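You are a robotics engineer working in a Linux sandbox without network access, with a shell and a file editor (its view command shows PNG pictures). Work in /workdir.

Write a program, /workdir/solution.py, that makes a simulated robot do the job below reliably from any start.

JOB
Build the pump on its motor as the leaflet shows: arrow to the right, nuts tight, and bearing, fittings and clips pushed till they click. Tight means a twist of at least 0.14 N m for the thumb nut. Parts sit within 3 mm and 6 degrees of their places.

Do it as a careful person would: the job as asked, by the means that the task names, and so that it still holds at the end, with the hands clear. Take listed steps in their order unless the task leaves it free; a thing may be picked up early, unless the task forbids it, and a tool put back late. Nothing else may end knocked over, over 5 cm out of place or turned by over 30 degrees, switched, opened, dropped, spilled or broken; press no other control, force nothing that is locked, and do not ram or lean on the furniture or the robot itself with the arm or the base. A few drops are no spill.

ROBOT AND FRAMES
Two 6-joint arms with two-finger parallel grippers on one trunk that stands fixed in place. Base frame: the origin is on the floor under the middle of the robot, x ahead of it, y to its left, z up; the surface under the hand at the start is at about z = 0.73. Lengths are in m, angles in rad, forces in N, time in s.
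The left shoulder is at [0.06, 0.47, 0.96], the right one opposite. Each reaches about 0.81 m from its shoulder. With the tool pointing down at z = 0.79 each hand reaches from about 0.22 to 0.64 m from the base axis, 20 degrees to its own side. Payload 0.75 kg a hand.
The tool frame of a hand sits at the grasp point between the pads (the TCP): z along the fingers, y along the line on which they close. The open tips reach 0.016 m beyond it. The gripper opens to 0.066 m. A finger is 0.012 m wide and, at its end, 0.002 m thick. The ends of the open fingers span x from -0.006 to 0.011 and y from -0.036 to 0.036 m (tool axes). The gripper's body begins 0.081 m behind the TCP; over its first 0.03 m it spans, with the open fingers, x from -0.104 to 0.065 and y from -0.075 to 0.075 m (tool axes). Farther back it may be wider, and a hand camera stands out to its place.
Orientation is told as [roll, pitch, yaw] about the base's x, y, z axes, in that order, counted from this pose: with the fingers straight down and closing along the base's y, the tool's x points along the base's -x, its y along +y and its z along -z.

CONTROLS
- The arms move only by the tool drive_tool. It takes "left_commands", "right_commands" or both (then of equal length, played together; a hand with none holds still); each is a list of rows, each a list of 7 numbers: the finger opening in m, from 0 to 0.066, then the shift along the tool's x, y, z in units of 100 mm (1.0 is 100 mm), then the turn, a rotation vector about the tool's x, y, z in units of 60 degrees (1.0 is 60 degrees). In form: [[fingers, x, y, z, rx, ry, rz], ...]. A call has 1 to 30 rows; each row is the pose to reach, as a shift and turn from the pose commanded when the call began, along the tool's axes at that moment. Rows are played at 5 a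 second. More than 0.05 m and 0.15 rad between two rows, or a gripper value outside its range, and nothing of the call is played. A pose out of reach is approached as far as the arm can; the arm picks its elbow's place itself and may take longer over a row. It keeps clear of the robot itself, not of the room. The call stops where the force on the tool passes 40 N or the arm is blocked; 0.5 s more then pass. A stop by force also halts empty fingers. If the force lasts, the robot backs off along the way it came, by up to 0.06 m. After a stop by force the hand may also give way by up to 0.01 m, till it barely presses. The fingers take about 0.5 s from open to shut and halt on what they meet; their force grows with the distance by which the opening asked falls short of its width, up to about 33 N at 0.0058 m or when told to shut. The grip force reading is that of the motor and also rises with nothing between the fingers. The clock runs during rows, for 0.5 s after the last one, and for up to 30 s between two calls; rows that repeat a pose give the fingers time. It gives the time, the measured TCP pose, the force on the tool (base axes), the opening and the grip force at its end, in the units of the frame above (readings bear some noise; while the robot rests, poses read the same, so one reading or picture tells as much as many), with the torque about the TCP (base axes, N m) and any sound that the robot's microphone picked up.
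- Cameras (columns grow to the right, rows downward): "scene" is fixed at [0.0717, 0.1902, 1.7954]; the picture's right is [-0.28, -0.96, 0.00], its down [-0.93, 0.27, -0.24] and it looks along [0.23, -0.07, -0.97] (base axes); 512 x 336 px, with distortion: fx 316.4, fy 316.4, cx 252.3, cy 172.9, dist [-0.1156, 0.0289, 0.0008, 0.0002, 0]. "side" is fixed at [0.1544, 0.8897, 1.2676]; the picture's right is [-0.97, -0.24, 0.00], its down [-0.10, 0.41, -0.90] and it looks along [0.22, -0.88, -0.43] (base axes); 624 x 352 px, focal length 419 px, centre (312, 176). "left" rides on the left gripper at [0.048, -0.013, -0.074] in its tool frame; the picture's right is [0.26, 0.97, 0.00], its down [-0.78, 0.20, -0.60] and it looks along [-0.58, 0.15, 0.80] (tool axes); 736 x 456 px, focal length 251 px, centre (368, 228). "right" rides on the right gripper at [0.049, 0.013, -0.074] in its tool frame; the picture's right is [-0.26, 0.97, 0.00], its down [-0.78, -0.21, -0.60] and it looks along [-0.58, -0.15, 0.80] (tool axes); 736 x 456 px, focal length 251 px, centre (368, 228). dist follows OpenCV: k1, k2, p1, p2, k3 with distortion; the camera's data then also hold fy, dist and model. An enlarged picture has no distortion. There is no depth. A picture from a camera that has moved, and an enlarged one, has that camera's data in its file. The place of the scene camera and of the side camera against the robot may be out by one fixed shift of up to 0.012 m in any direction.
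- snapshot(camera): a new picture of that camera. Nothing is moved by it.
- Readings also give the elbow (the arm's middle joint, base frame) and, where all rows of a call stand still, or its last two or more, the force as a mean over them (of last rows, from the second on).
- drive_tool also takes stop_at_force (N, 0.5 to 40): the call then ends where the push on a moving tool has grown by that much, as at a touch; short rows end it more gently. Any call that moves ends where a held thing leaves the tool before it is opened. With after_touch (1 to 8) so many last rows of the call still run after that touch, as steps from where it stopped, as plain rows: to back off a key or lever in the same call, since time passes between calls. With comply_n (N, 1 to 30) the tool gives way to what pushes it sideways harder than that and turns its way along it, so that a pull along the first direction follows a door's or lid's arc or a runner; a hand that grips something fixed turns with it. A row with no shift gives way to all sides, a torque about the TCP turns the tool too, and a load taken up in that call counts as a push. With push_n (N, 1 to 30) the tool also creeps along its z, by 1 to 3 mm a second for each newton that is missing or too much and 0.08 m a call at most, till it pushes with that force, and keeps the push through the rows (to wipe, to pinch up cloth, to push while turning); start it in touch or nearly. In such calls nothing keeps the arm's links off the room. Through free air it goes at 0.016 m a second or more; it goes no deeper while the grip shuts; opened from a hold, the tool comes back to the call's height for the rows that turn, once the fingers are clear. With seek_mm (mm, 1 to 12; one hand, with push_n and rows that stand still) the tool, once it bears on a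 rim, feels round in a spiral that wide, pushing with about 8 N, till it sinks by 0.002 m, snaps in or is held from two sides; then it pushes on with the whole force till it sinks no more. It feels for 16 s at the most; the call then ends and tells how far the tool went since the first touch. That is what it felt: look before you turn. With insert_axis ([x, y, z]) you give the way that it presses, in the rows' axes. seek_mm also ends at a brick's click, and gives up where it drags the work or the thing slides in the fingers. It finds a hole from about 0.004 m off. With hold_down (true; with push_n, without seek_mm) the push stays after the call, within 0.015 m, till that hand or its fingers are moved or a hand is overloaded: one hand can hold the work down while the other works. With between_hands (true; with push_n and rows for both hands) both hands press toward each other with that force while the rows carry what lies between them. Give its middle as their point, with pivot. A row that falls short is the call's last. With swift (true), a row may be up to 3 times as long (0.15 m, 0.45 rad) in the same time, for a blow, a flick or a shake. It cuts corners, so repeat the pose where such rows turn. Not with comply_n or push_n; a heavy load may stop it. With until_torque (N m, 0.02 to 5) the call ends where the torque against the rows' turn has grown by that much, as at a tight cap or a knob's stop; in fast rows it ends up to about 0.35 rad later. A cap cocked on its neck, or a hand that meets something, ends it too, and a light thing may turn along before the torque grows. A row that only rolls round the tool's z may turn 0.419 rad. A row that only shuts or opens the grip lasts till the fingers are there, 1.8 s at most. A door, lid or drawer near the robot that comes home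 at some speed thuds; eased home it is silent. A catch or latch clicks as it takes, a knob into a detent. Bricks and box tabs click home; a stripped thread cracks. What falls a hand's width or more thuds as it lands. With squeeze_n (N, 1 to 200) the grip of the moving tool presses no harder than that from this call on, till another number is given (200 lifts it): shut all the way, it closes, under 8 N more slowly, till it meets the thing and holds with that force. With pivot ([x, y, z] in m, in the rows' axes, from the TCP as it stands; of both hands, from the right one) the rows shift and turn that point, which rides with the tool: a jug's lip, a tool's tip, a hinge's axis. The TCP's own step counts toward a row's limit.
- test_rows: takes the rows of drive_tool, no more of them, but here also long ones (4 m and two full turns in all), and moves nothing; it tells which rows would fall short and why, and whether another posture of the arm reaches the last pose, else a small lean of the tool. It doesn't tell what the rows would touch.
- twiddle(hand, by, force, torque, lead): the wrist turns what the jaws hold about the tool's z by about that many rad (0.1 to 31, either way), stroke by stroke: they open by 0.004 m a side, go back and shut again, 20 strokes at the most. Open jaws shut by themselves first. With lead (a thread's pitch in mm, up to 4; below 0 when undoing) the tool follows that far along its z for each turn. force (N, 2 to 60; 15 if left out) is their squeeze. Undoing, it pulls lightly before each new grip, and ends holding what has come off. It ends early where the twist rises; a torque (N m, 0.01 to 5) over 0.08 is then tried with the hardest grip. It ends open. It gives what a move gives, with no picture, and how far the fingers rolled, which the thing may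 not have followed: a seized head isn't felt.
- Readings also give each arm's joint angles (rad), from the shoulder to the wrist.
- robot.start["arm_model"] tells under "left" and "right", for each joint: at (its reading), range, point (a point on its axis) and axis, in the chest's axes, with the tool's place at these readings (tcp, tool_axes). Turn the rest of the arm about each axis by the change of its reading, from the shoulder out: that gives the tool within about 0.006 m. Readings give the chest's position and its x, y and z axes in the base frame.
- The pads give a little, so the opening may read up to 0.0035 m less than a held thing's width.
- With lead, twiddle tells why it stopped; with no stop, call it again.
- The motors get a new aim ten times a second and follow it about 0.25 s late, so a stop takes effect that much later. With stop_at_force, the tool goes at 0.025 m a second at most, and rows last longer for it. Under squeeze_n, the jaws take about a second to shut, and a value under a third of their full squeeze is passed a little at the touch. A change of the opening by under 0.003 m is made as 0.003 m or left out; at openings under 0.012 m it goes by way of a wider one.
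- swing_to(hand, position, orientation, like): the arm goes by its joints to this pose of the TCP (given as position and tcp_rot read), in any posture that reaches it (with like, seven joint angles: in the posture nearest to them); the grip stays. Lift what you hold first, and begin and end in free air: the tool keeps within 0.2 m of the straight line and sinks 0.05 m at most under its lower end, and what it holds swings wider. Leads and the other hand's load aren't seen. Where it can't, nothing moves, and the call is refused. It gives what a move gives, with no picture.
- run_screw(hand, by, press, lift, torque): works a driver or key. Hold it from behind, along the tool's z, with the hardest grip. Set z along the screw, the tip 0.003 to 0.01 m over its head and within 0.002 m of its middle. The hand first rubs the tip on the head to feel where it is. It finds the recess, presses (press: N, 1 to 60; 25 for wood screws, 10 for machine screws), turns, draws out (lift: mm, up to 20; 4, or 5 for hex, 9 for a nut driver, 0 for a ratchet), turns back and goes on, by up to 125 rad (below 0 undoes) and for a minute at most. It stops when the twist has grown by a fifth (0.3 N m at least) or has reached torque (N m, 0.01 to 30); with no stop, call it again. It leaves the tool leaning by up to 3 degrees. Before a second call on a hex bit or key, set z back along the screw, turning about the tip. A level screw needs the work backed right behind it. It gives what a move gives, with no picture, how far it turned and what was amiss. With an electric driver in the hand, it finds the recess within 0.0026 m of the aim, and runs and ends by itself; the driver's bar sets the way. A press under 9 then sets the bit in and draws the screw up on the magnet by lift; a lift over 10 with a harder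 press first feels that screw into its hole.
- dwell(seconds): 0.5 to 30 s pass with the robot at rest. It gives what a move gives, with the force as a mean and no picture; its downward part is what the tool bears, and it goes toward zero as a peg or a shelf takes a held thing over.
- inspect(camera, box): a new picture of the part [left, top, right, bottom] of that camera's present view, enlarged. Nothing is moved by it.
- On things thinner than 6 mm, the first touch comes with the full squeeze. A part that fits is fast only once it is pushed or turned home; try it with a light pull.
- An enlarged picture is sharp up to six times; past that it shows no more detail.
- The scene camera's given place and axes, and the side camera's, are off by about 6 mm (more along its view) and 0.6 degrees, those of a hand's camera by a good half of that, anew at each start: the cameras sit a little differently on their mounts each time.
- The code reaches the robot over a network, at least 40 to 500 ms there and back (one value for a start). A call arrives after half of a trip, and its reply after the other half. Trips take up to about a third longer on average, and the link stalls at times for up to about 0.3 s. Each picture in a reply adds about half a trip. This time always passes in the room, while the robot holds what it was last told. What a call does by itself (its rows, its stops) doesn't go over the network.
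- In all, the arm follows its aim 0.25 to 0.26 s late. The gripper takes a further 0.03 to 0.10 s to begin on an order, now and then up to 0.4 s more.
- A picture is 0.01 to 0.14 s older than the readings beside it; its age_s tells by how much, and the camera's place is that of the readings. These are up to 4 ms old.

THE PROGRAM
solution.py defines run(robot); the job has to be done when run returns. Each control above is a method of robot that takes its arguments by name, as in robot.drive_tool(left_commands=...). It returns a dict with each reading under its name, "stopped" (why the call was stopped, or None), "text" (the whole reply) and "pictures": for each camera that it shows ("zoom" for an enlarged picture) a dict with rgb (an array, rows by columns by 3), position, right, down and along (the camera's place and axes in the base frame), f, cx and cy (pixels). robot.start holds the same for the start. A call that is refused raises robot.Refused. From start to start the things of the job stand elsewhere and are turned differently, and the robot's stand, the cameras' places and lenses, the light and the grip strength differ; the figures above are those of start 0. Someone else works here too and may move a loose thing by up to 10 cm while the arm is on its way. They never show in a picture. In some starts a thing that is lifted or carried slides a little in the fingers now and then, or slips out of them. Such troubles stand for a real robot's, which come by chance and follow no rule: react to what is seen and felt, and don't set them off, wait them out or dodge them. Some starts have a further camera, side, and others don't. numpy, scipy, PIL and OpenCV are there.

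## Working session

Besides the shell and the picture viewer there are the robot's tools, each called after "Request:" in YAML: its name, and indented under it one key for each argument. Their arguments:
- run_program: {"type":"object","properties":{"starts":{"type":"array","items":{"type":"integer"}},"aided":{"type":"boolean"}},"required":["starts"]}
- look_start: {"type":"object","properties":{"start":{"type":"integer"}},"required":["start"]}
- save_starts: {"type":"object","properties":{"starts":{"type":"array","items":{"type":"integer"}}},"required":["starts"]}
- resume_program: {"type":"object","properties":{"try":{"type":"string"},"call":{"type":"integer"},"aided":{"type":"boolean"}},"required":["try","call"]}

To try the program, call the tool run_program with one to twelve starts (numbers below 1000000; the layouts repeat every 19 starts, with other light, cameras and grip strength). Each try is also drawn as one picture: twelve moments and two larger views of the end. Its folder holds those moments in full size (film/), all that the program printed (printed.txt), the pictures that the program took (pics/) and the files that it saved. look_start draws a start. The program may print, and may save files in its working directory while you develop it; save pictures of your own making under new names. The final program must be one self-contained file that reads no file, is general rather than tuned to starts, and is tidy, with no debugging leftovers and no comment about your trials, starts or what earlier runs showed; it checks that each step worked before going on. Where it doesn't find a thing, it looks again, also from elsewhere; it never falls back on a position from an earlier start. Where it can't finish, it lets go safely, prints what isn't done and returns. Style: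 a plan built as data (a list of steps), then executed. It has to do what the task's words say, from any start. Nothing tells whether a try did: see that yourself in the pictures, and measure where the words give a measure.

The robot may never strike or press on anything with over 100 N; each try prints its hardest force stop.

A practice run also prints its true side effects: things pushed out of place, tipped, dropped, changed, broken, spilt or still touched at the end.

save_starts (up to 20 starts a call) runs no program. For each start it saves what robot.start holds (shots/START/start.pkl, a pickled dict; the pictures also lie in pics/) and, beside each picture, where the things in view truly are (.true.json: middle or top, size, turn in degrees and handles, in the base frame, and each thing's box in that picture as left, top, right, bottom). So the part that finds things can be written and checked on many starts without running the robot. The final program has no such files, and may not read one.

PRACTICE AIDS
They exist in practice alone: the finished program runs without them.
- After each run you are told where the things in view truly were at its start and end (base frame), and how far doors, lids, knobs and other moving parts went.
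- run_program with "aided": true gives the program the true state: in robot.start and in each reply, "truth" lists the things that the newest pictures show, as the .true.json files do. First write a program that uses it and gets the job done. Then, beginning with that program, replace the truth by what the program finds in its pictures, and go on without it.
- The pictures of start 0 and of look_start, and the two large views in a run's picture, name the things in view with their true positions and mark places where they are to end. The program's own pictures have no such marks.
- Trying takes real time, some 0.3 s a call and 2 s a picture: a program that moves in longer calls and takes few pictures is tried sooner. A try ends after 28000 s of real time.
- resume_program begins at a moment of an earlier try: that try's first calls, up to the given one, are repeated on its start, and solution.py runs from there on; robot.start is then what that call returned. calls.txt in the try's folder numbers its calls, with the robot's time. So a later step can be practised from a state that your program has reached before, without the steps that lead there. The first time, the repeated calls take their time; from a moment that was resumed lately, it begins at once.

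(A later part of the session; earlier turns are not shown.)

```bash
cd /workdir; cat src/e_models.py src/f_kin.py src/f_parts.py
```

```text
# ---------------------------------------------------------------- the gripper, the motor and the parts

TIP = np.array([2.4, 0.0, 16.0]) * MM
WIDEST = 0.066
STUDS, STUD_TOP = corners(22), 0.1667
BORES = circle(16, 4)


def box(x0, x1, y0, y1):
    return [(x0, y0), (x1, y0), (x1, y1), (x0, y1)]


def finger(side):
    """One shut finger in the tool's frame: a wedge with a window, on its carriage."""
    def spot(x, z, outer=False):
        return x, side * (min(2.1 + 0.43 * (16 - z), 25) if outer else 0.14 + 0.1 * (16 - z)), z
    tip, root = [(-2.7, 16), (7.4, 16)], [(-18.1, -28), (15.8, -28)]
    shape = Shape().line(spot(*tip[0]), spot(*tip[1])).line(spot(*tip[1], True), spot(*root[1], True))
    for a, b in [*zip(tip, root), ((1.1, -1.9), (-8.0, -28)), ((1.1, -1.9), (6.3, -28))]:
        shape.line(spot(*a), spot(*b))
    heel = [(-18.1, -28), (16, -29), (26, -36), (30, -45), (27, -53), (-24, -46), (-22, -55)]
    for outline in (tip + root, heel, box(-19, 20, -76, -50)):
        shape.solid([spot(*corner, outer) for corner in outline for outer in (False, True)])
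    return shape


FINGERS = {side: finger(side) for side in (-1, 1)}
PALM = (Shape().block(box(-21, 22, -75, 75), -106, -74).block(box(-35, 35, -38, 38), -235, -100)
        .block(box(-106, -30, -28, 28), -140, -92).block(box(22, 67, -27, 27), -112, -62))


def fingers(opening):
    return Shape().add(FINGERS[-1], shift(y=-opening / 2)).add(FINGERS[1], shift(y=opening / 2))


def studs_shape():
    shape = Shape()
    for stud in STUDS:
        shape.drum(2.5, 90, 2.5, 164, stud, rims=(False, False)).ball(2.5, (*stud, 163.9))
    return shape


def motor_shape():
    shape = Shape().drum(38, 8, 38, 32).drum(29.5, 32, 29.5, 85, rims=(True, False)).slab(29, 5, 85, 90)
    shape.drum(4, 90, 4, 100.2, rims=(False, True)).ring(3.2, 101)
    for screw in box(-45, 45, -52, 52):
        shape.ring(4.5, 9, screw)
    return shape.add(MOTOR_STUDS)


def plate_shape(low, high, rings=()):
    shape = Shape().slab(29, 5.1, low, high)
    for radius, centres in [(3.1, STUDS), *rings]:
        for centre in centres:
            shape.ring(radius, high, centre)
    return shape


def bearing_shape():
    shape = Shape().drum(14.5, 0, 14.5, 13.5).drum(14.5, 13.5, 13.8, 14, rims=(False, False))
    for radius in (13.2, 10.2, 8.95, 4.2):
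        shape.ring(radius, 14)
    return shape


def cartridge_shape():
    shape = Shape().drum(4.5, 0, 6, 1.5, rims=(True, False)).drum(6, 1.5, 6, 16.4)
    return shape.drum(6, 16.4, 5.4, 17, rims=(False, False)).drum(4.7, 17, 3.9, 18)


def cover_shape():
    arrow = [(19.2, 0), (3.9, 9.3), (3.9, 3.15), (-17.1, 3.15), (-17.1, -3.15), (3.9, -3.15), (3.9, -9.3)]
    shape = plate_shape(0, 30).loop(arrow, 30.6)
    port = Shape().drum(9, 29, 9, 37, rims=(True, False)).drum(11.5, 37, 11.5, 40).ring(6.6, 40)
    for side in (-1, 1):
        shape.add(port, frame(rot(side * 90 * DEG * Y), (0, 0, 15 * MM)))
    return shape


def nut_shape():
    shape = Shape().drum(6, 0, 6, 4.2).ring(10, 4.2).ring(10, 13.6).ring(9.6, 14).flank(10.25, 5, 10.25, 13)
    shape.solid([(*p, z) for r, z in ((10, 4.2), (10, 13.6), (9.6, 14)) for p in circle(r, 24)])
    return shape.ring(2.85, 14).ring(2.85, 0)


def fitting_shape():
    shape = Shape().drum(4.7, 0, 6.2, 1.5).drum(6.2, 1.5, 6.2, 10, rims=(False, True))
    shape.ring(6.3, 3.9).ring(6.3, 5.8).drum(11.1, 10, 11.1, 13).drum(9, 13, 9, 18)
    shape.prism(circle(13.86, 6, phase=30 * DEG), 18, 30).drum(6.1, 30, 6.1, 37)
    return shape.drum(6.9, 37, 6, 44).drum(6.9, 44, 6, 51).drum(6.4, 51, 4.9, 54)


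def clip_shape():
    flat = Shape().prism(box(-14, 14, 21.6, 34), -6.5, 6.5)
    for low, high in ((3.6, 6.5), (-6.5, -3.6)):
        flat.prism(box(-14, 14, 18, 21.6), low, high)
        for s in (-1, 1):
            flat.prism([(14 * s, 0), (14 * s, 18), (9.6 * s, 18), (9.6 * s, 2.8), (11.6 * s, 0)], low, high)
    return Shape().add(flat, turn(90 * DEG * X))


def holder_shape():
    shape = Shape().prism(corners(52), 0, 6)
    for nest in corners(26):
        shape.drum(9, 6, 9, 10, nest).ring(6.6, 10, nest)
    return shape


MOTOR_STUDS = studs_shape()
MOTOR_BODY, MOTOR_PLATE = motor_shape(), Shape().prism(box(-55, 55, -62, 62), 0, 8)
MOTOR = Shape().add(MOTOR_BODY).add(MOTOR_PLATE)
MOTOR_CLOUD = MOTOR.cloud(0.003)
LEAFLET_HALF, LEAFLET_SLOPE = 0.212, np.array([0.5, 0.0, 0.866])
LEAFLET = Shape().solid([(x, y, z) for x, z in ((0, 0), (152, 263), (170, 0)) for y in (-212, 212)])
BASE_PLATE = Shape().block(box(-300, 178, -602, 602), 778, 838)
# ---------------------------------------------------------------- arm geometry

JOINTS = [0, 1, 3, 4, 5, 6]
FINGERS_DOWN = np.diag([-1.0, 1.0, -1.0])


class Linkage:
    """Waist, shoulder, elbow and a spherical wrist, from the robot's own account of them."""

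    def __init__(self, model, chest):
        self.zero, self.limits, points, axes = (np.array(model[key], float)[JOINTS]
                                                for key in ("at", "range", "point", "axis"))
        self.points, self.axes = points + chest, unit(axes)
        tool_axes = Rotation.from_matrix(np.transpose(model["tool_axes"])).as_matrix()
        self.tool = frame(tool_axes, np.add(model["tcp"], chest))
        straight_wrist = self.zero * (1, 1, 1, 0, 0, 0)
        self.tool, self.points, self.axes = self.forward(straight_wrist)
        self.zero = straight_wrist
        self.shoulder = self.points[1]
        self.upper, self.fore = self.points[2] - self.shoulder, self.points[4] - self.points[2]
        self.length = norm(self.upper) + norm(self.fore)
        self.wrist_in_tool = apply(inv(self.tool), self.points[4])

    def forward(self, angles):
        """The tool's pose, and a point and the direction of each joint's axis."""
        chain, points, axes = np.eye(4), [], []
        for point, axis, angle in zip(self.points, self.axes, angles - self.zero):
            points.append(apply(chain, point))
            axes.append(chain[:3, :3] @ axis)
            spin = rot(axis * angle)
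            chain = chain @ frame(spin, point - spin @ point)
        return chain @ self.tool, np.array(points), np.array(axes)

    def jacobian(self, angles):
        tool, points, axes = self.forward(angles)
        return np.hstack([np.cross(axes, tool[:3, 3] - points), axes]).T

    def slack(self, poses):
        """How much farther the wrist could go from the shoulder."""
        wrist = poses[..., :3, :3] @ self.wrist_in_tool + poses[..., :3, 3]
        return self.length - np.linalg.norm(wrist - self.shoulder, axis=-1)

    def solve(self, poses):
        """Joint angles for each pose, with the elbow up; not a number where it is out of reach."""
        def about(axis, a, b):
            return np.arctan2(np.cross(a, b) @ axis, (a * b).sum(axis=-1) - (a @ axis) * (b @ axis))

        def spin(axis, angle):
            cross, angle = cross_matrix(axis), np.asarray(angle)[..., None, None]
            return np.eye(3) + np.sin(angle) * cross + (1 - np.cos(angle)) * (cross @ cross)
        reach = poses[..., :3, :3] @ self.wrist_in_tool + poses[..., :3, 3] - self.shoulder
        cosine = ((reach ** 2).sum(axis=-1) - self.upper @ self.upper - self.fore @ self.fore) / (
            2 * norm(self.upper) * norm(self.fore))
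        waist_axis, pitch_axis, elbow_axis, roll_axis, bend_axis, spin_axis = self.axes
        elbow = np.arccos(np.where(np.abs(cosine) < 1, cosine, np.nan)) - about(elbow_axis, self.upper, self.fore)
        waist = about(waist_axis, self.upper + self.fore, reach)
        pitch = about(pitch_axis, self.upper + spin(elbow_axis, elbow) @ self.fore,
                      (spin(waist_axis, -waist) @ reach[..., None])[..., 0])
        arm = spin(waist_axis, waist) @ spin(pitch_axis, pitch) @ spin(elbow_axis, elbow)
        basis = np.column_stack([roll_axis, bend_axis, np.cross(roll_axis, bend_axis)])
        rest = basis.T @ np.swapaxes(arm, -1, -2) @ poses[..., :3, :3] @ self.tool[:3, :3].T @ basis
        wrist = (np.arctan2(rest[..., 1, 0], -rest[..., 2, 0]), np.arccos(np.clip(rest[..., 0, 0], -1, 1)),
                 np.arctan2(rest[..., 0, 1], rest[..., 0, 2]) * np.sign(spin_axis @ roll_axis))
        return self.zero + np.stack([waist, pitch, elbow, *wrist], axis=-1)
# ---------------------------------------------------------------- kinds of things

ROUND = 24
GRIP_OVERRUN = 0.0003


def spins(count):
    return np.array([turn(2 * np.pi * k / count * Z) for k in range(count)])


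def hoop(radius, z, count=16):
    return np.column_stack([circle(radius, count), np.full(count, z)]) * MM


class Mark:
    """A patch of colour that tells a thing from itself turned round, and the mix of channels that shows it."""

    def __init__(self, marked, plain, mix, reverse):
        self.patches, self.mix, self.reverse = (marked, plain), mix, reverse

    def evidence(self, shape, pose, view, blockers):
        eye, tones = view.pose[:3, 3], []
        for patch, share in zip(self.patches, (0.5, 0.2)):
            points = apply(pose, patch[~shape.hides(patch, apply(inv(pose), eye), -0.06 * MM)])
            points = points[~blockers.hides(points, eye, 0.8 * MM) & view.holds(view.project(points)[0])]
            if len(points) < 3:
                return 0.0
            tones.append(np.quantile(np.log(view.colours(points) + 6) @ self.mix, share))
        return tones[0] - tones[1] - 0.5


WINGS = np.array([(x, s * y, 30) for x, y in ((5, 4.5), (5, 6.5), (7, 5), (9, 4.6)) for s in (-1, 1)]) * MM
ARROW = Mark(WINGS, WINGS * (-1, 1, 1), (0, 3, 0), turn(np.pi * Z))
BLACK_END = Mark(np.vstack([hoop(2.5, 18), hoop(4.3, 17.5)]),
                 np.vstack([hoop(6, 5), hoop(6, 12), hoop(5.4, 17)]), (-1.6, 1.6, 0), shift(z=0.018) @ turn(np.pi * X))


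class Kind:
    """A model with its tints against the wood, its symmetry about z, the sides that it may lie on, and the
    pinches by which it is held and pushed."""

    def __init__(self, name, shape, tints, folds, downs, pinches=(), pushes=(), mass=0.01, squash=None, mark=None):
        self.name, self.shape, self.tints, self.folds = name, shape, np.reshape(tints, (-1, 2)), folds
        self.mass, self.squash, self.mark = mass, squash, mark
        self.gripped = shape.narrowed(1 - (squash + GRIP_OVERRUN) / pinches[0].width) if squash else shape
        self.vertices, self.cloud = shape.vertices(), shape.cloud(0.003)
        self.middle = (self.vertices.min(axis=0) + self.vertices.max(axis=0)) / 2
        self.radius = np.linalg.norm(self.vertices - self.middle, axis=1).max()
        self.rests, self.is_plate = [self.rest(down) for down in downs], self.radius > 0.035
        ways = [(pinch, way) for pinch in pinches for way in ((1, -1) if folds % 2 or pinch.line[2] else (1,))]
        self.grasps = [Grasp(pinch, lean, way) for pinch, way in ways for lean in np.arange(-180, 180, 7.5) * DEG]
        self.makeshifts = [Grasp(pinch, lean, way, aside) for pinch, way in ways
                           for lean in np.arange(-180, 180, 3.75) * DEG for aside in (0, -0.003, 0.003)]
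        self.pushes = [Grasp(pinch, lean, push=True) for pinch in pushes for lean in np.arange(-67.5, 68, 7.5) * DEG]

    def rest(self, down):
        """The pose on a level surface through the origin, with that side down and the middle over it."""
        pose = frame(align(down, -Z))
        return moved(pose, -np.append(apply(pose, self.middle)[:2], apply(pose, self.vertices)[:, 2].min()))

    def yaws(self, rest):
        """The distinct ways to turn the resting thing about the vertical."""
        count = 24 // self.folds if abs(rest[2, 2]) > 0.9 else 24
        return spins(24)[:count]

    def settled(self, pose, ground):
        """The resting pose nearest to this one, on a surface of that height."""
        rest = max(self.rests, key=lambda rest: self.likeness(rest, pose))
        twin = max(spins(self.folds), key=lambda twin: (rest @ twin)[2, :3] @ pose[2, :3])
        level = frame(align(pose[:3, :3] @ (rest @ twin)[2, :3], Z) @ pose[:3, :3])
        return moved(level, np.append((apply(pose, self.middle) - apply(level, self.middle))[:2], ground + rest[2, 3]))

    def twin(self, pose, like):
        """The pose, turned within the kind's symmetry to be as near as can be to another."""
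        relative = pose[:3, :3].T @ like[:3, :3]
        angle = np.arctan2(relative[1, 0] - relative[0, 1], relative[0, 0] + relative[1, 1])
        pitch = 2 * np.pi / self.folds
        return pose @ turn((angle if self.folds == ROUND else round(angle / pitch) * pitch) * Z)

    def likeness(self, rest, pose):
        return ((rest @ spins(self.folds))[:, 2, :3] @ pose[2, :3]).max()

    def is_reversed(self, pose, view, blockers):
        if not self.mark:
            return False
        own, other = (self.mark.evidence(self.shape, p, view, blockers) for p in (pose, pose @ self.mark.reverse))
        log("   mark", self.name, round(own, 2), round(other, 2))
        return other > own + 0.2

    def resembles(self, tint):
        return any(norm(tint - own) < 0.2 + 0.35 * norm(own) for own in self.tints)


class Pinch:
    """Where the fingertips go on a part, their closing line and their opening (in mm), what that costs, and how
    much more if the part is to be seated so."""

    def __init__(self, point, line, width, cost=0.0, clumsy=0.0):
        self.point, self.line, self.width = np.multiply(point, MM), unit(line), width * MM
        self.cost, self.clumsy = cost, clumsy


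class Grasp:
    """A pinch at a lean, perhaps with the part nearer to one finger: the part's pose in the tool's frame."""

    def __init__(self, pinch, lean, way=1, aside=0.0, push=False):
        self.tip = TIP + push * np.sign(lean) * 0.005 * X + aside * Y
        axes = align(Y, way * pinch.line) @ rot(-lean * Y) @ FINGERS_DOWN
        self.pose = inv(frame(axes, pinch.point - axes @ self.tip))
        self.width, self.clumsy, self.lean = pinch.width, pinch.clumsy, lean
        self.cost = pinch.cost + 3 * push * lean ** 2 + 100 * abs(aside)


class Thing:
    """A thing and its pose: in the base frame on the table, in the motor's frame on the pump, and in the
    tool's frame, with its width between the fingers, in a hand."""

    def __init__(self, kind, pose, width=None):
        self.kind, self.pose, self.width, self.cost = kind, pose, width, 0
        self.anchor, self.sure, self.unseen = None, True, 0

    def middle(self):
        return apply(self.pose, self.kind.middle)

    def is_perched(self):
        """Whether the loose thing lies on top of the pump."""
        return bool(self.middle()[2] > MOTOR_FOOT + 0.08)


GREY, BRASS = (-0.16, 0.23), (0.08, -0.42)
BEARING = Kind("bearing", bearing_shape(), [(0.03, 0.06), (0.15, -0.12)], ROUND, [-Z],
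               [Pinch(5 * Z, X, 29), Pinch(7 * Z, X, 29, 0.2)], [Pinch(17 * Z, X, 12)], mass=0.04)
HOUSING = Kind("bearing housing", plate_shape(0, 22, [(17.2, [(0, 0)])]), GREY, 4, [-Z], [Pinch(9 * Z, X, 58)],
               [Pinch(25 * Z, X, 44)], mass=0.08)
DIAPHRAGM = Kind("diaphragm", plate_shape(7, 11, [(6.56, BORES), (8.63, BORES)]).drum(10, 0, 10, 7), (0.17, -0.34),
                 4, [-Z], [Pinch(6 * Z, X, 58)], [Pinch(14 * Z, X + Y, 10)], squash=0.0015)
VALVE_PLATE = Kind("valve plate", plate_shape(0, 12, [(6.32, BORES)]), GREY, 4, [-Z],
                   [Pinch(4.5 * Z, X, 58), Pinch(6.5 * Z, X, 58, 0.2)], [Pinch(15 * Z, X + Y, 10)], mass=0.04)
CARTRIDGE = Kind("cartridge", cartridge_shape(), (0.45, 0.05), ROUND, [-Z, X, Z], [Pinch(12 * Z, X, 12)],
                 [Pinch(21 * Z, X, 2)], mark=BLACK_END)
COVER = Kind("cover", cover_shape(), GREY, 1, [-Z],
             [Pinch(14 * Z, Y, 58), Pinch((0, 17, 20), X, 58, 3), Pinch((0, -17, 20), X, 58, 3)],
             [Pinch(33 * Z, X, 10), Pinch(33 * Z, Y, 10)], mass=0.08, mark=ARROW)
KNURL = Pinch(7.5 * Z, X, 20)
NUT = Kind("thumb nut", nut_shape(), BRASS, ROUND, [-Z, X, Z], [KNURL], mass=0.02)
FITTING = Kind("fitting", fitting_shape(), GREY, 6, [X], [Pinch(24 * Z, X, 24)], [Pinch(33 * Z, X, 17.5)])
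CLIP = Kind("clip", clip_shape(), (-0.64, 0.77), 2, [Y, -Z, X, Z],
            [Pinch(27 * Z, X, 28, clumsy=6), Pinch(26 * Z, Y, 13), Pinch(29 * Z, Y, 13, 0.4),
             Pinch((11.5, 0, 17), Z, 34, 1.5, np.inf)], [Pinch(37 * Z, X, 17)])
HOLDER = Kind("holder", holder_shape(), (-0.33, 0.42), 4, [-Z])
KINDS = (BEARING, HOUSING, DIAPHRAGM, VALVE_PLATE, CARTRIDGE, COVER, NUT, FITTING, CLIP, HOLDER)
```

```bash
cd /workdir; cat src/c_shape.py src/d_view.py; cat dev/hook.py dev/x_a.py dev/x_full.py dev/x_t.py dev/env.py dev/o.sh dev/sum.sh dev/build.sh
```

```text
# ---------------------------------------------------------------- edge models


def circle(radius, count, centre=(0, 0), phase=0.0):
    angle = phase + np.arange(count) * 2 * np.pi / count
    return np.column_stack([np.cos(angle), np.sin(angle)]) * radius + centre


def corners(half):
    return [(half, half), (-half, half), (-half, -half), (half, -half)]


class Shape:
    """Sharp edges, round outlines and convex solids of a thing. Built in mm, kept in m."""

    def __init__(self):
        self.points, self.tangents = np.zeros((0, 3)), np.zeros((0, 3))
        self.cones, self.balls, self.solids, self.hulls = [], [], [], []

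    def edge(self, points, tangents):
        self.points = np.vstack([self.points, np.asarray(points) * MM])
        self.tangents = np.vstack([self.tangents, unit(tangents)])
        return self

    def line(self, a, b):
        a, b = np.asarray(a, float), np.asarray(b, float)
        count = max(2, int(norm(b - a) / 0.9 + 0.37))
        share = (np.arange(count)[:, None] + 1) / (count + 1)
        return self.edge(a + share * (b - a), np.tile(b - a, (count, 1)))

    def loop(self, polygon, z):
        for a, b in zip(polygon, [*polygon[1:], polygon[0]]):
            self.line((*a, z), (*b, z))
        return self

    def ring(self, radius, z, centre=(0, 0), keep=None):
        rim = circle(1.0, max(16, 4 * int(radius * 1.8 + 0.37)), phase=0.05)
        rim = rim if keep is None else rim[keep(rim)]
        return self.edge(np.column_stack([rim * radius + centre, np.full(len(rim), z)]),
                         np.column_stack([-rim[:, 1], rim[:, 0], np.zeros(len(rim))]))

    def solid(self, points):
        points = np.asarray(points, float) * MM
        planes = ConvexHull(points).equations
        self.solids.append(planes[np.unique(planes.round(5), axis=0, return_index=True)[1]])
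        self.hulls.append(points)
        return self

    def block(self, polygon, low, high):
        return self.solid([(*p, z) for p in polygon for z in (low, high)])

    def prism(self, polygon, low, high):
        for p in polygon:
            self.line((*p, low), (*p, high))
        return self.loop(polygon, low).loop(polygon, high).block(polygon, low, high)

    def flank(self, r0, z0, r1, z1, centre=(0, 0)):
        self.cones.append((shift(*np.multiply((*centre, z0), MM)), r0 * MM, r1 * MM, (z1 - z0) * MM))
        return self

    def drum(self, r0, z0, r1, z1, centre=(0, 0), rims=(True, True)):
        ends = ((r0, z0), (r1, z1))
        for (r, z), drawn in zip(ends, rims):
            if drawn:
                self.ring(r, z, centre)
        sides = 12 if r0 < 3 else 24
        self.solid([(*p, z) for r, z in ends for p in circle(r, sides, centre)])
        return self.flank(r0, z0, r1, z1, centre)

    def ball(self, radius, centre):
        self.balls.append((np.multiply(centre, MM), radius * MM))
        return self

    def slab(self, half, radius, low, high, rims=(True, True)):
        """A square plate with round corners."""
        inner = half - radius
        for z in itertools.compress((low, high), rims):
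            for s in (-half, half):
                self.line((-inner, s, z), (inner, s, z)).line((s, -inner, z), (s, inner, z))
            for c in corners(inner):
                self.ring(radius, z, c, lambda rim: np.all(rim * c > 0, axis=1))
        for c in corners(inner):
            self.flank(radius, low, radius, high, c)
        return self.block([p for c in corners(inner) for p in circle(radius, 12, c)], low, high)

    def add(self, other, pose=np.eye(4), edges=True):
        if edges:
            self.points = np.vstack([self.points, apply(pose, other.points)])
            self.tangents = np.vstack([self.tangents, other.tangents @ pose[:3, :3].T])
            self.cones += [(pose @ cone[0], *cone[1:]) for cone in other.cones]
            self.balls += [(apply(pose, centre), radius) for centre, radius in other.balls]
        self.solids += [planes @ inv(pose) for planes in other.solids]
        self.hulls += [apply(pose, hull) for hull in other.hulls]
        return self

    def narrowed(self, share):
        """The shape squeezed along its x to that share of its width, without its round outlines."""
        shape, scale = Shape(), np.array([share, 1, 1])
        for hull in self.hulls:
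            shape.solid(hull * scale / MM)
        return shape.edge(self.points * scale / MM, self.tangents * scale)

    def outline(self, eye):
        """Points and tangents of the edges and of the round outlines as they lie for this eye."""
        points, tangents = [self.points], [self.tangents]
        for pose, r0, r1, length in self.cones:
            local = apply(inv(pose), eye)
            cosine = (r0 - (r0 - r1) / length * local[2]) / max(norm(local[:2]), 1e-9)
            count = max(1, int(length / 0.9 / MM + 0.37))
            share = (np.arange(count)[:, None] + 0.5) / count
            for side in (-1, 1):
                angle = heading(local) + side * np.arccos(np.clip(cosine, -1, 1))
                out = np.array([np.cos(angle), np.sin(angle), 0]) * (abs(cosine) < 0.95)
                along = (r1 - r0) * out + length * Z
                points.append(apply(pose, r0 * out + share * along))
                tangents.append(np.tile(pose[:3, :3] @ unit(along), (count, 1)))
        for centre, radius in self.balls:
            axes, rim = align(Z, eye - centre)[:, :2], circle(1.0, 20)
            points.append(centre + radius * rim @ axes.T)
            tangents.append(rim[:, ::-1] * (-1, 1) @ axes.T)
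        return np.vstack(points), np.vstack(tangents)

    def hides(self, points, eye, grown):
        """Which of the points lie behind or in a solid that is grown by so much."""
        hidden = np.zeros(len(points), bool)
        rays = eye - points
        for planes, hull in zip(self.solids, self.hulls):
            centre = hull.mean(axis=0)
            size = np.linalg.norm(hull - centre, axis=1).max() + 2 * abs(grown)
            near = np.flatnonzero(~hidden & (np.linalg.norm(np.cross(centre - points, unit(rays)), axis=1) < size))
            rate = rays[near] @ planes[:, :3].T + 1e-12
            meet = (grown - planes[:, 3] - points[near] @ planes[:, :3].T) / rate
            enter = np.where(rate < 0, meet, 0).max(axis=1, initial=0)
            leave = np.where(rate > 0, meet, 1).min(axis=1, initial=1)
            hidden[near] = enter < leave
        return hidden

    def clearance(self, points):
        """About how far the nearest of the points is from the solids."""
        return min(float((p[:, :3] @ points.T + p[:, 3:]).max(axis=0).min(initial=1)) for p in self.solids)

    def vertices(self):
        return np.vstack(self.hulls)

    def cloud(self, spacing):
        """Points spread over the solids' faces, corners first."""
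        points = list(self.hulls)
        for hull in self.hulls:
            for triangle in hull[ConvexHull(hull).simplices]:
                count = int(np.ptp(triangle, axis=0).max() / spacing * 1.5) + 1
                a, b = np.triu_indices(count + 1)
                points.append(np.column_stack([a, b - a, count - b]) @ triangle / count)
        points = np.vstack(points)
        return points[np.unique(np.floor(points / spacing) @ (1, 2 ** 12, 2 ** 24), return_index=True)[1]]
# ---------------------------------------------------------------- pictures and model fitting

BINS = 12


class View:
    """A picture without distortion, and its camera's pose in some frame."""

    def __init__(self, picture, pose=None):
        self.rgb = np.asarray(picture["rgb"])
        self.f, self.centre = picture["f"], np.array([picture["cx"], picture["cy"]]) - 0.5
        self.size = np.array(self.rgb.shape[1::-1])
        axes = np.array([picture["right"], picture["down"], picture["along"]]).T
        self.pose = frame(Rotation.from_matrix(axes).as_matrix(), picture["position"]) if pose is None else pose
        self.cache = {}

    def placed(self, pose):
        view = object.__new__(View)
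        view.__dict__.update(self.__dict__, pose=pose)
        return view

    def project(self, points):
        local = apply(inv(self.pose), points)
        depth = np.maximum(local[..., 2:], 1e-4)
        return self.centre + self.f * local[..., :2] / depth, depth[..., 0]

    def rays(self, pixels):
        flat = (np.asarray(pixels, float) - self.centre) / self.f
        return np.concatenate([flat, np.ones_like(flat[..., :1])], axis=-1) @ self.pose[:3, :3].T

    def on_plane(self, pixels, z):
        rays = self.rays(pixels)
        return self.pose[:3, 3] + rays * (z - self.pose[2, 3]) / np.minimum(rays[..., 2:], -1e-6)

    def holds(self, pixels, border=3):
        return np.all((pixels > border) & (pixels < self.size - 1 - border), axis=-1)

    def smooth(self):
        if "smooth" not in self.cache:
            self.cache["smooth"] = cv2.GaussianBlur(self.rgb.astype(np.float32), (0, 0), 1.0)
        return self.cache["smooth"]

    def colours(self, points):
        return sample(self.smooth(), self.project(points)[0][None])[0]

    def slopes(self):
        """The picture's slopes along columns and rows, in units of its grain."""
        if "slopes" not in self.cache:
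            mix = np.array([[1, 1, 1], [1.5, -1.5, 0], [0.75, 0.75, -1.5]], np.float32)
            image = np.sqrt(self.smooth() + 12) @ mix.T
            pair = [cv2.Sobel(image, cv2.CV_32F, *order, ksize=3) for order in ((1, 0), (0, 1))]
            grain = np.quantile(np.sqrt((pair[0] ** 2 + pair[1] ** 2).sum(axis=2))[::3, ::3], 0.4)
            self.cache["slopes"] = [slope / max(float(grain), 0.4) for slope in pair]
        return self.cache["slopes"]

    def responses(self, cell):
        """For each direction a coarse map of how clearly an edge runs across it nearby."""
        if cell not in self.cache:
            gx, gy = self.slopes()
            xx, yy, xy = (cv2.blur((a * b).sum(axis=2), (3, 3)) for a, b in ((gx, gx), (gy, gy), (gx, gy)))
            strength = np.sqrt(np.hypot(xx - yy, 2 * xy))
            clear = (strength ** 2 / (strength ** 2 + 16)).astype(np.float32)
            direction = 0.5 * np.arctan2(2 * xy, xx - yy)
            maps = []
            for k in range(BINS):
                facing = np.clip((np.cos(2 * (direction - k * np.pi / BINS)) - 0.7) / 0.25, 0, 1)
                near = cv2.dilate((clear * facing).astype(np.float32), np.ones((cell | 1, cell | 1)))
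                near = cv2.GaussianBlur(near, (0, 0), 0.45 * cell)
                maps.append(near[cell // 2::cell, cell // 2::cell])
            maps = np.array(maps)
            self.cache[cell] = maps - 0.5 * cv2.blur(maps.mean(axis=0), (5, 5))
        return self.cache[cell]


def sample(image, pixels):
    return cv2.remap(image, pixels.astype(np.float32), None, cv2.INTER_LINEAR, borderMode=cv2.BORDER_REPLICATE)


class Trace:
    """The model's edge points that a view should show, and the picture's edges beside them."""

    def __init__(self, shape, pose, view, blockers=None, spacing=5, border=4):
        eye = view.pose[:3, 3]
        own_eye = apply(inv(pose), eye)
        points, tangents = shape.outline(own_eye)
        pixels, depth = view.project(apply(pose, points))
        along = view.project(apply(pose, points + 1e-4 * tangents))[0] - pixels
        length = np.linalg.norm(along, axis=1) * depth / view.f / 1e-4
        index = np.flatnonzero(view.holds(pixels, border) & (depth > 0.01) & (length > 0.15))
        index = index[~shape.hides(points[index], own_eye, -0.06 * MM)]
        if blockers is not None:
            index = index[~blockers.hides(apply(pose, points[index]), eye, 0.8 * MM)]
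        cells = np.floor(pixels[index] / spacing) @ (1, 4096)
        index = index[np.sort(np.unique(cells, return_index=True)[1])]
        self.view, self.index, self.points = view, index, points[index]
        self.pixels, self.normals = pixels[index], unit(along[index])[:, ::-1] * (1, -1)
        self.offsets = self.strengths = np.zeros((0, 1))

    def search(self, reach):
        if not len(self.points):
            return self
        steps = np.arange(-reach - 1, reach + 2)
        nx, ny = self.normals.T[:, :, None, None]
        line = self.pixels[:, None] + steps[:, None] * self.normals[:, None]
        beside = self.normals[:, None, ::-1] * (1, -1)
        gx, gy = (sum(sample(g, line + k * beside) for k in (-2, 0, 2)) / 3 for g in self.view.slopes())
        across = np.linalg.norm(gx * nx + gy * ny, axis=2)
        askew = np.linalg.norm(gx * ny - gy * nx, axis=2)
        before, here, after = across[:, :-2], across[:, 1:-1], across[:, 2:]
        peak = (here >= before) & (here > after) & (here > 1.7) & (askew[:, 1:-1] < 0.5 * here + 0.4)
        strength = np.where(peak & self.view.holds(line[:, 1:-1], 1), here, 0)
        fine = steps[1:-1] + 0.5 * (before - after) / np.minimum(before - 2 * here + after, -1e-6)
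        best = np.argsort(-strength, axis=1)[:, :4]
        self.strengths = np.take_along_axis(strength, best, axis=1)
        self.offsets = np.take_along_axis(fine, best, axis=1)
        return self

    def misses(self, pose, scale):
        """For each point the distance in pixels to its likeliest edge, and that edge's weight."""
        pixels = self.view.project(apply(pose, self.points))[0]
        miss = self.offsets - ((pixels - self.pixels) * self.normals).sum(axis=1, keepdims=True)
        clear = self.strengths ** 2 / (self.strengths ** 2 + 9)
        rank = self.strengths / (self.strengths.max(axis=1, keepdims=True) + 1e-9)
        weight = clear * rank ** 0.3 * np.exp(-0.5 * np.minimum(miss / scale, 30) ** 2)
        best = np.arange(len(miss)), weight.argmax(axis=1)
        return miss[best], weight[best]

    def jacobian(self, pose):
        view, points = self.view, apply(pose, self.points)
        local = apply(inv(view.pose), points)
        slope = np.column_stack([self.normals, -(self.normals * local[:, :2]).sum(axis=1) / local[:, 2]])
        slope = view.f / local[:, 2:] * slope @ view.pose[:3, :3].T
        return np.hstack([slope, np.cross(points - pose[:3, 3], slope)])


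class Fit:
    """A model's pose, drawn onto the pictures' edges from a guess and held by a prior."""

    def __init__(self, shape, views, guess, prior, cov, blockers=None, reaches=(10, 5, 3)):
        self.pose, hold = guess, np.linalg.inv(cov)
        for reach in reaches:
            self.traces = [Trace(shape, self.pose, v, blockers).search(reach) for v in views]
            traces = [t for t in self.traces if len(t.points)]
            for scale in np.geomspace(0.6 * reach, max(0.25 * reach, 1.0), 5):
                info, pull = hold.copy(), hold @ gap(prior, self.pose)
                for trace in traces:
                    miss, weight = trace.misses(self.pose, scale)
                    rows = trace.jacobian(self.pose)
                    weighted = rows.T * weight / (2.0 * scale) ** 2
                    info += weighted @ rows
                    pull += weighted @ miss
< truncated lines 306-367 >
...AA,4)
    _n[0]+=1; f=f'fits/{_n[0]:04d}_{name}.jpg'; cv2.putText(im,f'{_n[0]} {name} s={fit.support:.2f} z={fit.surprise:.1f}',(4,448),0,.6,(0,255,255),2); cv2.imwrite(f,im,[1,88]); return _n[0]
class Proxy:
    def __init__(s,r): s._r=r; s.start=s.first=r.start; s.Refused=r.Refused; s.last=r.start
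    def __getattr__(s,n):
        f=getattr(s._r,n)
        def g(**k):
            _calls[0]+=1; r=f(**k)
            if 'truth' in r: s.truth=r['truth']
            extra=[x for x in r if 'sound' in x or 'hear' in x]
            if r.get('stopped') or extra: log('   ROBOT',n,r.get('stopped'),[(x,r[x]) for x in extra])
            s.last=r; return r
        return g
def pack(v): return (cv2.imencode('.jpg',v.rgb,[1,97,cv2.IMWRITE_JPEG_SAMPLING_FACTOR,cv2.IMWRITE_JPEG_SAMPLING_FACTOR_444])[1],v.f,v.centre,v.pose)
def keep_scan(g,marked):
    os.makedirs('fits',exist_ok=True); _n[0]+=1
    px,d=g.view.project(GRID); im=(255*(sample(g.view.rgb,px)[:,:,::-1]/255.)**.7).astype(np.uint8); im[~g.view.holds(px)|(d<.05)]=0
    im=np.ascontiguousarray(im); cv2.drawContours(im,cv2.findContours(marked,cv2.RETR_LIST,cv2.CHAIN_APPROX_NONE)[0],-1,(0,255,0),1)
    cv2.imwrite(f'fits/{_n[0]:04d}_scan.jpg',im[::-1,::-1],[1,88]); log('scan',_n[0],g.wood)
def note(name,fit): log(name,drawfit(fit,name),f's={fit.support:.2f} z={fit.surprise:.1f} n={fit.count}',fit.pose[:3,3]*1000)
def start_no(): return int(os.getcwd().split('start')[-1].split('_')[0])
def true_things():
    import glob; out={}
    for f in glob.glob(f'/workdir/shots/{start_no()%19}/pics/*.true.json'):
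        for t in json.load(open(f))['things']: out[(t['name'],tuple(t['centre']))]=t
    return list(out.values())
def check_things(things):
    left=list(things)
    for t in true_things():
        c=np.array(t['centre']); near=[x for x in left if norm((x.middle()-c)[:2])<.02 and x.kind is not HOLDER]
        if not near: log('MISSING',t['name'],c); continue
        x=min(near,key=lambda x:norm(x.middle()-c)); left.remove(x)
        tilt=angle_between(x.pose[:3,2],Z)/DEG
        log('ok ' if x.kind.name.split()[-1] in t['name'] and abs(tilt-t['tilt'])<20 else 'WRONG',t['name'],x.kind.name,(x.middle()-c)*1000,t['tilt'],round(tilt))
    for x in left: log('EXTRA',x.kind.name,x.middle()*1000)
KN={k.name:k for k in KINDS}
def save(w,tag,extra=None):
    T=lambda t:t and (t.kind.name,t.pose,t.width)
    d=dict(start=w.robot.first,calls=_calls[0],nearest=w.bench.nearest,E=w.errors.__dict__,things=[T(t) for t in w.bench.things],built={k:T(t) for k,t in w.eyes.built.items()},
           leaflet=w.bench.furniture.hulls[1:],arms=[dict(fr={k:v for k,v in a.friction.__dict__.items() if k!='linkage'},aim=a.aim,jaws=a.jaws,camera=a.camera,held=T(a.held)) for a in w.arms],extra=extra)
    pickle.dump(d,open(f'state_{tag}.pkl','wb')); log('SAVED',tag,'call',_calls[0],'clock',w.robot.last.get('clock'))
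def restore(robot,path):
    d=pickle.load(open(path,'rb')); now=robot.start; robot.start=robot.first=d['start']; w=Workshop(robot); _calls[0]=d['calls']
    T=lambda t:t and Thing(KN[t[0]],t[1],t[2])
    w.errors.__dict__.update(d['E']); w.bench.things=[T(t) for t in d['things']]; w.bench.nearest=d.get('nearest',.25); w.eyes.built={k:T(t) for k,t in d['built'].items()}; w.eyes.rebuild()
    if d['leaflet']: w.bench.furnish(Shape().solid(d['leaflet'][0]/MM))
    for a,x in zip(w.arms,d['arms']):
        a.friction.__dict__.update(x['fr']); a.aim,a.jaws,a.camera,a.held=x['aim'],x['jaws'],x['camera'],T(x['held'])
        if 'left_opening' in now: a.read(now)
    if 'left_opening' not in now:
        r=robot.dwell(seconds=.5); [a.read(r) for a in w.arms]
    return w,d['extra']
def zoom(w,name,cam='side',point=None,r=.06):
    p=w.robot.first['pictures'].get(cam)
    if p is None: return
    v=View(p); px,d=v.project(apply(w.errors.motor(),.12*Z) if point is None else point); h=max(r*v.f/d,v.size[1]/12); hw=h*v.size[0]/v.size[1]
    px=np.clip(px,(hw,h),v.size-(hw,h)); z=w.robot.inspect(camera=cam,box=[int(x) for x in(px[0]-hw,px[1]-h,px[0]+hw,px[1]+h)])['pictures']['zoom']
    _n[0]+=1; cv2.imwrite(f'fits/{_n[0]:04d}_{cam}_{name}.jpg',(255*(np.asarray(z['rgb'])[:,:,::-1]/255.)**.7).astype(np.uint8)); log('zoom',_n[0],name)
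os.makedirs('fits',exist_ok=True)
VERBOSE=[False]
def trace_move(arm,goal,before,way):
    if VERBOSE[0]:
        J=arm.linkage.jacobian(arm.joints); f=lambda v:' '.join(f'{x:6.1f}' for x in v*1000)
        log('   want',f(goal-before),'| over',f(arm.joints-goal),'| mm',f(J[:3]@(arm.joints-goal)),'| E',f(arm.friction.state[:3]),'| mu',arm.friction.state[18:])
_sb=[0]
def setback(w,e):
    _sb[0]+=1; log('SETBACK',e)
    if not isinstance(e,Setback):
        import traceback; log('CRASH',traceback.format_exc())
    try: zoom(w,'setback'); save(w,f'setback{_sb[0]}')
    except Exception as x: log('nosave',x)
def tr(w,name='nut',z=.85):
    return [(x['centre'],x['yaw'],x['tilt']) for x in getattr(w.robot,'truth',[]) if name in x['name'] and x['centre'][2]>z]
def bends(arm):
    tau=-arm.linkage.jacobian(arm.joints).T@np.append(arm.force,arm.torque); d=arm.aim-arm.joints-arm.friction.offset(arm.joints)
    log('   BEND',(d*1000).round(),'tau',tau.round(2),'F',arm.force.round(1),arm.torque)
def do(w,steps,tries=6):
    for step in steps:
        log('STEP',step.name); j=step.joint(w,step)
        try: w.persist(j.work,j.recover,tries)
        except Setback as e: log('FAILED',e); return
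        zoom(w,'done'); save(w,step.name.replace(' ','_'))
    return True
def begin(robot):
    w=Workshop(Proxy(robot)); w.persist(w.calibrate); w.persist(w.survey); check_things(w.bench.things); save(w,'survey'); return w
def other_views(w,arm,point,tag,looks=((0,.9,.17),(.7,.8,.17),(-.6,.7,.18)),r=.045,own=True):
    o=w.arms[arm is w.arms[0]]; V=[]
    pts=point+np.array([(x,y,z) for x in(-1,1) for y in(-1,1) for z in(-1,1)])*r*.6
    if own: v=arm.look(pts,.003); V.append(pack(v.placed(inv(w.errors.motor())@arm.tool()@v.pose)))
    for yaw,lean,d in looks:
        axes=leaning(heading(point-o.linkage.shoulder)+yaw*o.outward,lean); ray=axes@o.camera[:3,:3]@unit([0,-.42,1])
        try: travel(w.bench,o,within_reach(o,frame(axes,point-ray*d-axes@o.camera[:3,3])))
        except Setback as e: log(e); continue
        v=o.look(pts,.003); V.append(pack(v.placed(inv(w.errors.motor())@o.tool()@v.pose)))
    pickle.dump((V,arm.held and inv(w.errors.motor())@arm.tool()@arm.held.pose),open(f'views_{tag}.pkl','wb')); w.park(o)
def run(robot):
    w=begin(robot); do(w,PLAN,10); w.persist(w.stand_down,patience=3); zoom(w,'end')
def run(robot):
    w,_=restore(Proxy(robot),'/workdir/runs/046_start23/state_setback2.pkl')
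    log(list(w.eyes.built),[t.kind.name for t in w.bench.things])
    do(w,PLAN[2:3],6); w.persist(w.stand_down,patience=3); zoom(w,'end')
import glob,sys,pickle,os,json,time
for _f in sorted(glob.glob('/workdir/src/*.py')):
    exec(compile(open(_f).read(),_f,'exec'),globals())
np.set_printoptions(precision=3,suppress=True,linewidth=170)
sys.path.insert(0,'/workdir/dev')
from mont import mont
def draw(view,items,gamma=0.7,blockers=None):
    im=(255*(view.rgb[:,:,::-1]/255.)**gamma).astype(np.uint8).copy()
    for shape,pose in items:
        t=Trace(shape,pose,view,blockers).search(3)
        if not len(t.points): continue
        m,w=t.misses(pose,1.5)
        for p,ww in zip(t.pixels,w):
            cv2.circle(im,(int(p[0]*16),int(p[1]*16)),20,(0,255,0) if ww>0.3 else (255,0,255),-1,cv2.LINE_AA,4)
    return im
def loadlog(n):
    d=glob.glob(f'/workdir/runs/{n:03d}_*')[0]
    return pickle.load(open(d+'/log.pkl','rb'))
def zooms(log): return [r['pictures']['zoom'] for n,k,r in log if n=='inspect']
def fitparams(build,params,free,views,poses,cov,iters=4,reach=(12,8,5,3,3),blockers=None,sig=2.0):
    """joint fit of shape parameters and one pose per view"""
    params=dict(params); p0=dict(params); pri=list(poses); poses=list(poses); hold=np.linalg.inv(cov)
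    for R in reach:
        sh=build(**params); alts=[build(**{**params,k:params[k]+1e-3}) for k in free]
        n=len(free); N=n+6*len(views)
        data=[]
        for v,P in zip(views,poses):
            t=Trace(sh,P,v,blockers,spacing=3).search(R); eye=apply(inv(P),v.pose[:3,3])
            base=sh.outline(eye)[0]
            D=np.array([(a.outline(eye)[0][t.index]-t.points)/1e-3 if len(a.outline(eye)[0])==len(base) else 0*t.points for a in alts]).reshape(n,len(t.index),3)
            data.append((t,t.points.copy(),D))
        dp=np.zeros(n)
        for scale in np.geomspace(.6*R,max(.25*R,.8),6):
            H=np.zeros((N,N)); g=np.zeros(N); H[:n,:n]+=np.eye(n)/sig**2; g[:n]+=np.array([p0[k]-params[k] for k in free]-dp)/sig**2
            for i,(t,pts,D) in enumerate(data):
                t.points=pts+np.tensordot(dp,D,1); P=poses[i]
                m,w=t.misses(P,scale); J=t.jacobian(P); Jp=np.einsum('ij,kij->ik',J[:,:3]@P[:3,:3],D)
                A=np.zeros((len(m),N)); A[:,:n]=Jp; A[:,n+6*i:n+6*i+6]=J
                H+=(A.T*w)@A/scale**2; g+=(A.T*w)@m/scale**2
                s=slice(n+6*i,n+6*i+6); H[s,s]+=hold; g[s]+=hold@gap(pri[i],P)
            d=np.linalg.solve(H,g); dp+=d[:n]
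            poses=[moved(P,d[n+6*i:n+6*i+6]) for i,P in enumerate(poses)]
        for k,x in zip(free,dp): params[k]+=x
    sd=np.sqrt(np.diag(np.linalg.inv(H))[:n])
    print(', '.join(f'{k}={params[k]:.2f}({s:.2f})' for k,s in zip(free,sd)))
    return params,poses
def fitgen(items,p,free,sig,reach=(12,8,5,3,3),blockers=None,verbose=True):
    """items(p)->[(shape,pose,view)]; numeric fit of the named parameters"""
    p=dict(p); p0=dict(p); s=np.array([sig.get(k,2.) if isinstance(sig,dict) else sig for k in free])
    for R in reach:
        base=items(p); alts=[items({**p,k:p[k]+1e-3}) for k in free]; data=[]
        for i,(sh,P,v) in enumerate(base):
            t=Trace(sh,P,v,blockers,spacing=3).search(R)
            if not len(t.points): continue
            J=np.zeros((len(t.points),len(free))); n0=len(sh.outline(apply(inv(P),v.pose[:3,3]))[0])
            for j,a in enumerate(alts):
                sh2,P2,v2=a[i]; o=sh2.outline(apply(inv(P2),v2.pose[:3,3]))[0]
                if len(o)==n0: J[:,j]=((v2.project(apply(P2,o[t.index]))[0]-t.pixels)*t.normals).sum(1)/1e-3
            data.append((t,P,J,t.offsets.copy()))
        dp=np.zeros(len(free))
        for scale in np.geomspace(.6*R,max(.25*R,.8),7):
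            H=np.diag(1/s**2); g=(np.array([p0[k]-p[k] for k in free])-dp)/s**2; W=[]
            for t,P,J,o in data:
                t.offsets=o-(J@dp)[:,None]; m,w=t.misses(P,scale); H=H+(J.T*w)@J/scale**2; g=g+(J.T*w)@m/scale**2; W.append(w.mean())
            dp+=np.linalg.solve(H,g)
        for k,x in zip(free,dp): p[k]+=x
    sd=np.sqrt(np.diag(np.linalg.inv(H)))
    if verbose: print(', '.join(f'{k}={p[k]:.2f}({x:.2f})' for k,x in zip(free,sd)),'| support',np.round(W,2))
    return p
def P6(p,n): return frame(rot(np.array([p[n+k] for k in 'abc'])*DEG),np.array([p[n+k] for k in 'xyz'])*MM)
def scatter(xs,ys,title='',size=(310,230),cols=None,lines=False):
    im=np.full((size[1],size[0],3),255,np.uint8); xs=np.asarray(xs,float); ys=np.asarray(ys,float)
    x0,x1,y0,y1=xs.min(),xs.max()+1e-9,ys.min(),ys.max()+1e-9
    P=lambda x,y:(int(10+(x-x0)/(x1-x0)*(size[0]-20)),int(size[1]-10-(y-y0)/(y1-y0)*(size[1]-35)))
    cv2.line(im,P(0,y0),P(0,y1),(200,200,200)); cv2.line(im,P(x0,0),P(x1,0),(200,200,200))
    for k,(x,y) in enumerate(zip(xs,ys)):
        cv2.circle(im,P(x,y),2,cols[k] if cols is not None else (0,0,0),-1)
        if lines and k: cv2.line(im,P(xs[k-1],ys[k-1]),P(x,y),(150,150,150))
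    cv2.putText(im,f'{title} x[{x0:.1f},{x1:.1f}] y[{y0:.1f},{y1:.1f}]',(3,12),0,.38,(0,0,180),1); cv2.rectangle(im,(0,0),size,(0,0,0))
    return im
def note(*a): pass
def keep_scan(*a): pass
log=print
def bends(*a): pass
def tr(*a): return []
KK=np.array([1000]*3+[57.3]*3)
def unpack(p):
    v=object.__new__(View); v.__dict__.update(rgb=cv2.imdecode(p[0],1),f=p[1],centre=p[2],pose=p[3],size=np.array([736,456]),cache={}); return v
def truth(s):
    out={}
    for f in glob.glob(f'/workdir/shots/{s%19}/pics/*.true.json'):
        for t in json.load(open(f))['things']: out[(t['name'],tuple(t['centre']))]=t
    return list(out.values())
def pic(run,n):
    f=glob.glob(f'/workdir/runs/{run}/pics/{n:03d}_*.png')[0]; d=json.load(open(f[:-3]+'json')); d['rgb']=cv2.imread(f)[:,:,::-1].copy()
    return d
KN={k.name:k for k in KINDS}
def trace_move(*a): pass
def state(path):
    class R: pass
    d=pickle.load(open(path,'rb')); r=R(); r.start=d['start']; w=Workshop(r); T=lambda t:t and Thing(KN[t[0]],t[1],t[2])
    w.errors.__dict__.update(d['E']); w.bench.things=[T(t) for t in d['things']]; w.bench.nearest=d.get('nearest',.25); w.eyes.built={k:T(t) for k,t in d['built'].items()}; w.eyes.rebuild()
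    if d['leaflet']: w.bench.furnish(Shape().solid(d['leaflet'][0]/MM))
    for a,x in zip(w.arms,d['arms']): a.friction.__dict__.update(x['fr']); a.aim,a.jaws,a.camera,a.held=x['aim'],x['jaws'],x['camera'],T(x['held'])
    return w
def on_pump(w,run,n,shape=None):
    """view posed in the motor frame"""
    v=View(pic(run,n)); M=w.errors.motor()
    f=locate(shape or w.eyes.pump,[v],[moved(M,(0,0,0,*t)) for t in tilts(4*DEG)],spread(.03,5*DEG),.04,tries=6)
    return v.placed(inv(f.pose)@v.pose),f.support
def setback(w,e): print('SETBACK',e)
_th={}
def picfor(run,n):
    """number of the picture behind fit n"""
    small=lambda im:cv2.resize(im,(46,28),interpolation=cv2.INTER_AREA).astype(np.float32)
    cache=f'/workdir/runs/{run}/thumbs.pkl'
    if run not in _th:
        if os.path.exists(cache): _th[run]=pickle.load(open(cache,'rb'))
        else:
            _th[run]={int(os.path.basename(f).split('_')[0]):small(255*(cv2.imread(f)/255.)**.7) for f in glob.glob(f'/workdir/runs/{run}/pics/*.png') if 'scene' not in f and 'side' not in f}
            pickle.dump(_th[run],open(cache,'wb'))
    t=small(cv2.imread(glob.glob(f'/workdir/runs/{run}/fits/{n:04d}_*')[0]))
    return min(_th[run],key=lambda k:np.median(np.abs(_th[run][k]-t))+.2*np.abs(_th[run][k]-t).mean())
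#!/bin/bash
# o.sh RUN [pattern to keep]
cut -c1-${W:-170} /workdir/runs/$1*/out.txt | grep -v '^\[[0-9]* [0-9]*s\] \(load\|sight\|  *\[\|patch\|scan\|zoom\|fingers\|spot\|ok \|[a-z_]* [0-9]* s=\)' | grep -v "${X:-want}" | sed 's/  */ /g'
#!/bin/bash
for d in /workdir/runs/$1_*; do echo "== $(basename $d): $(grep -c 'SAVED' $d/out.txt) saved; last: $(grep SAVED $d/out.txt | grep -v setback | tail -1 | cut -d' ' -f4); snaps $(grep -c "'snap'" $d/out.txt)"; awk '/ STEP /{s=$4" "$5" "$6} /SETBACK|FAILED|CRASH|WRONG|MISSING|EXTRA/||(/ROBOT/&&!/snap/){print "  <"s"> " substr($0,1,170)}' $d/out.txt | sed 's/  */ /g'; done
#!/bin/bash
# usage: build.sh [extra dev files]  -> /workdir/solution.py
cd /workdir; { for f in src/*.py; do cat $f; echo; echo; done; for f in "$@"; do cat dev/$f; echo; done; } > solution.py; python3 -m py_compile solution.py && wc -l solution.py
```

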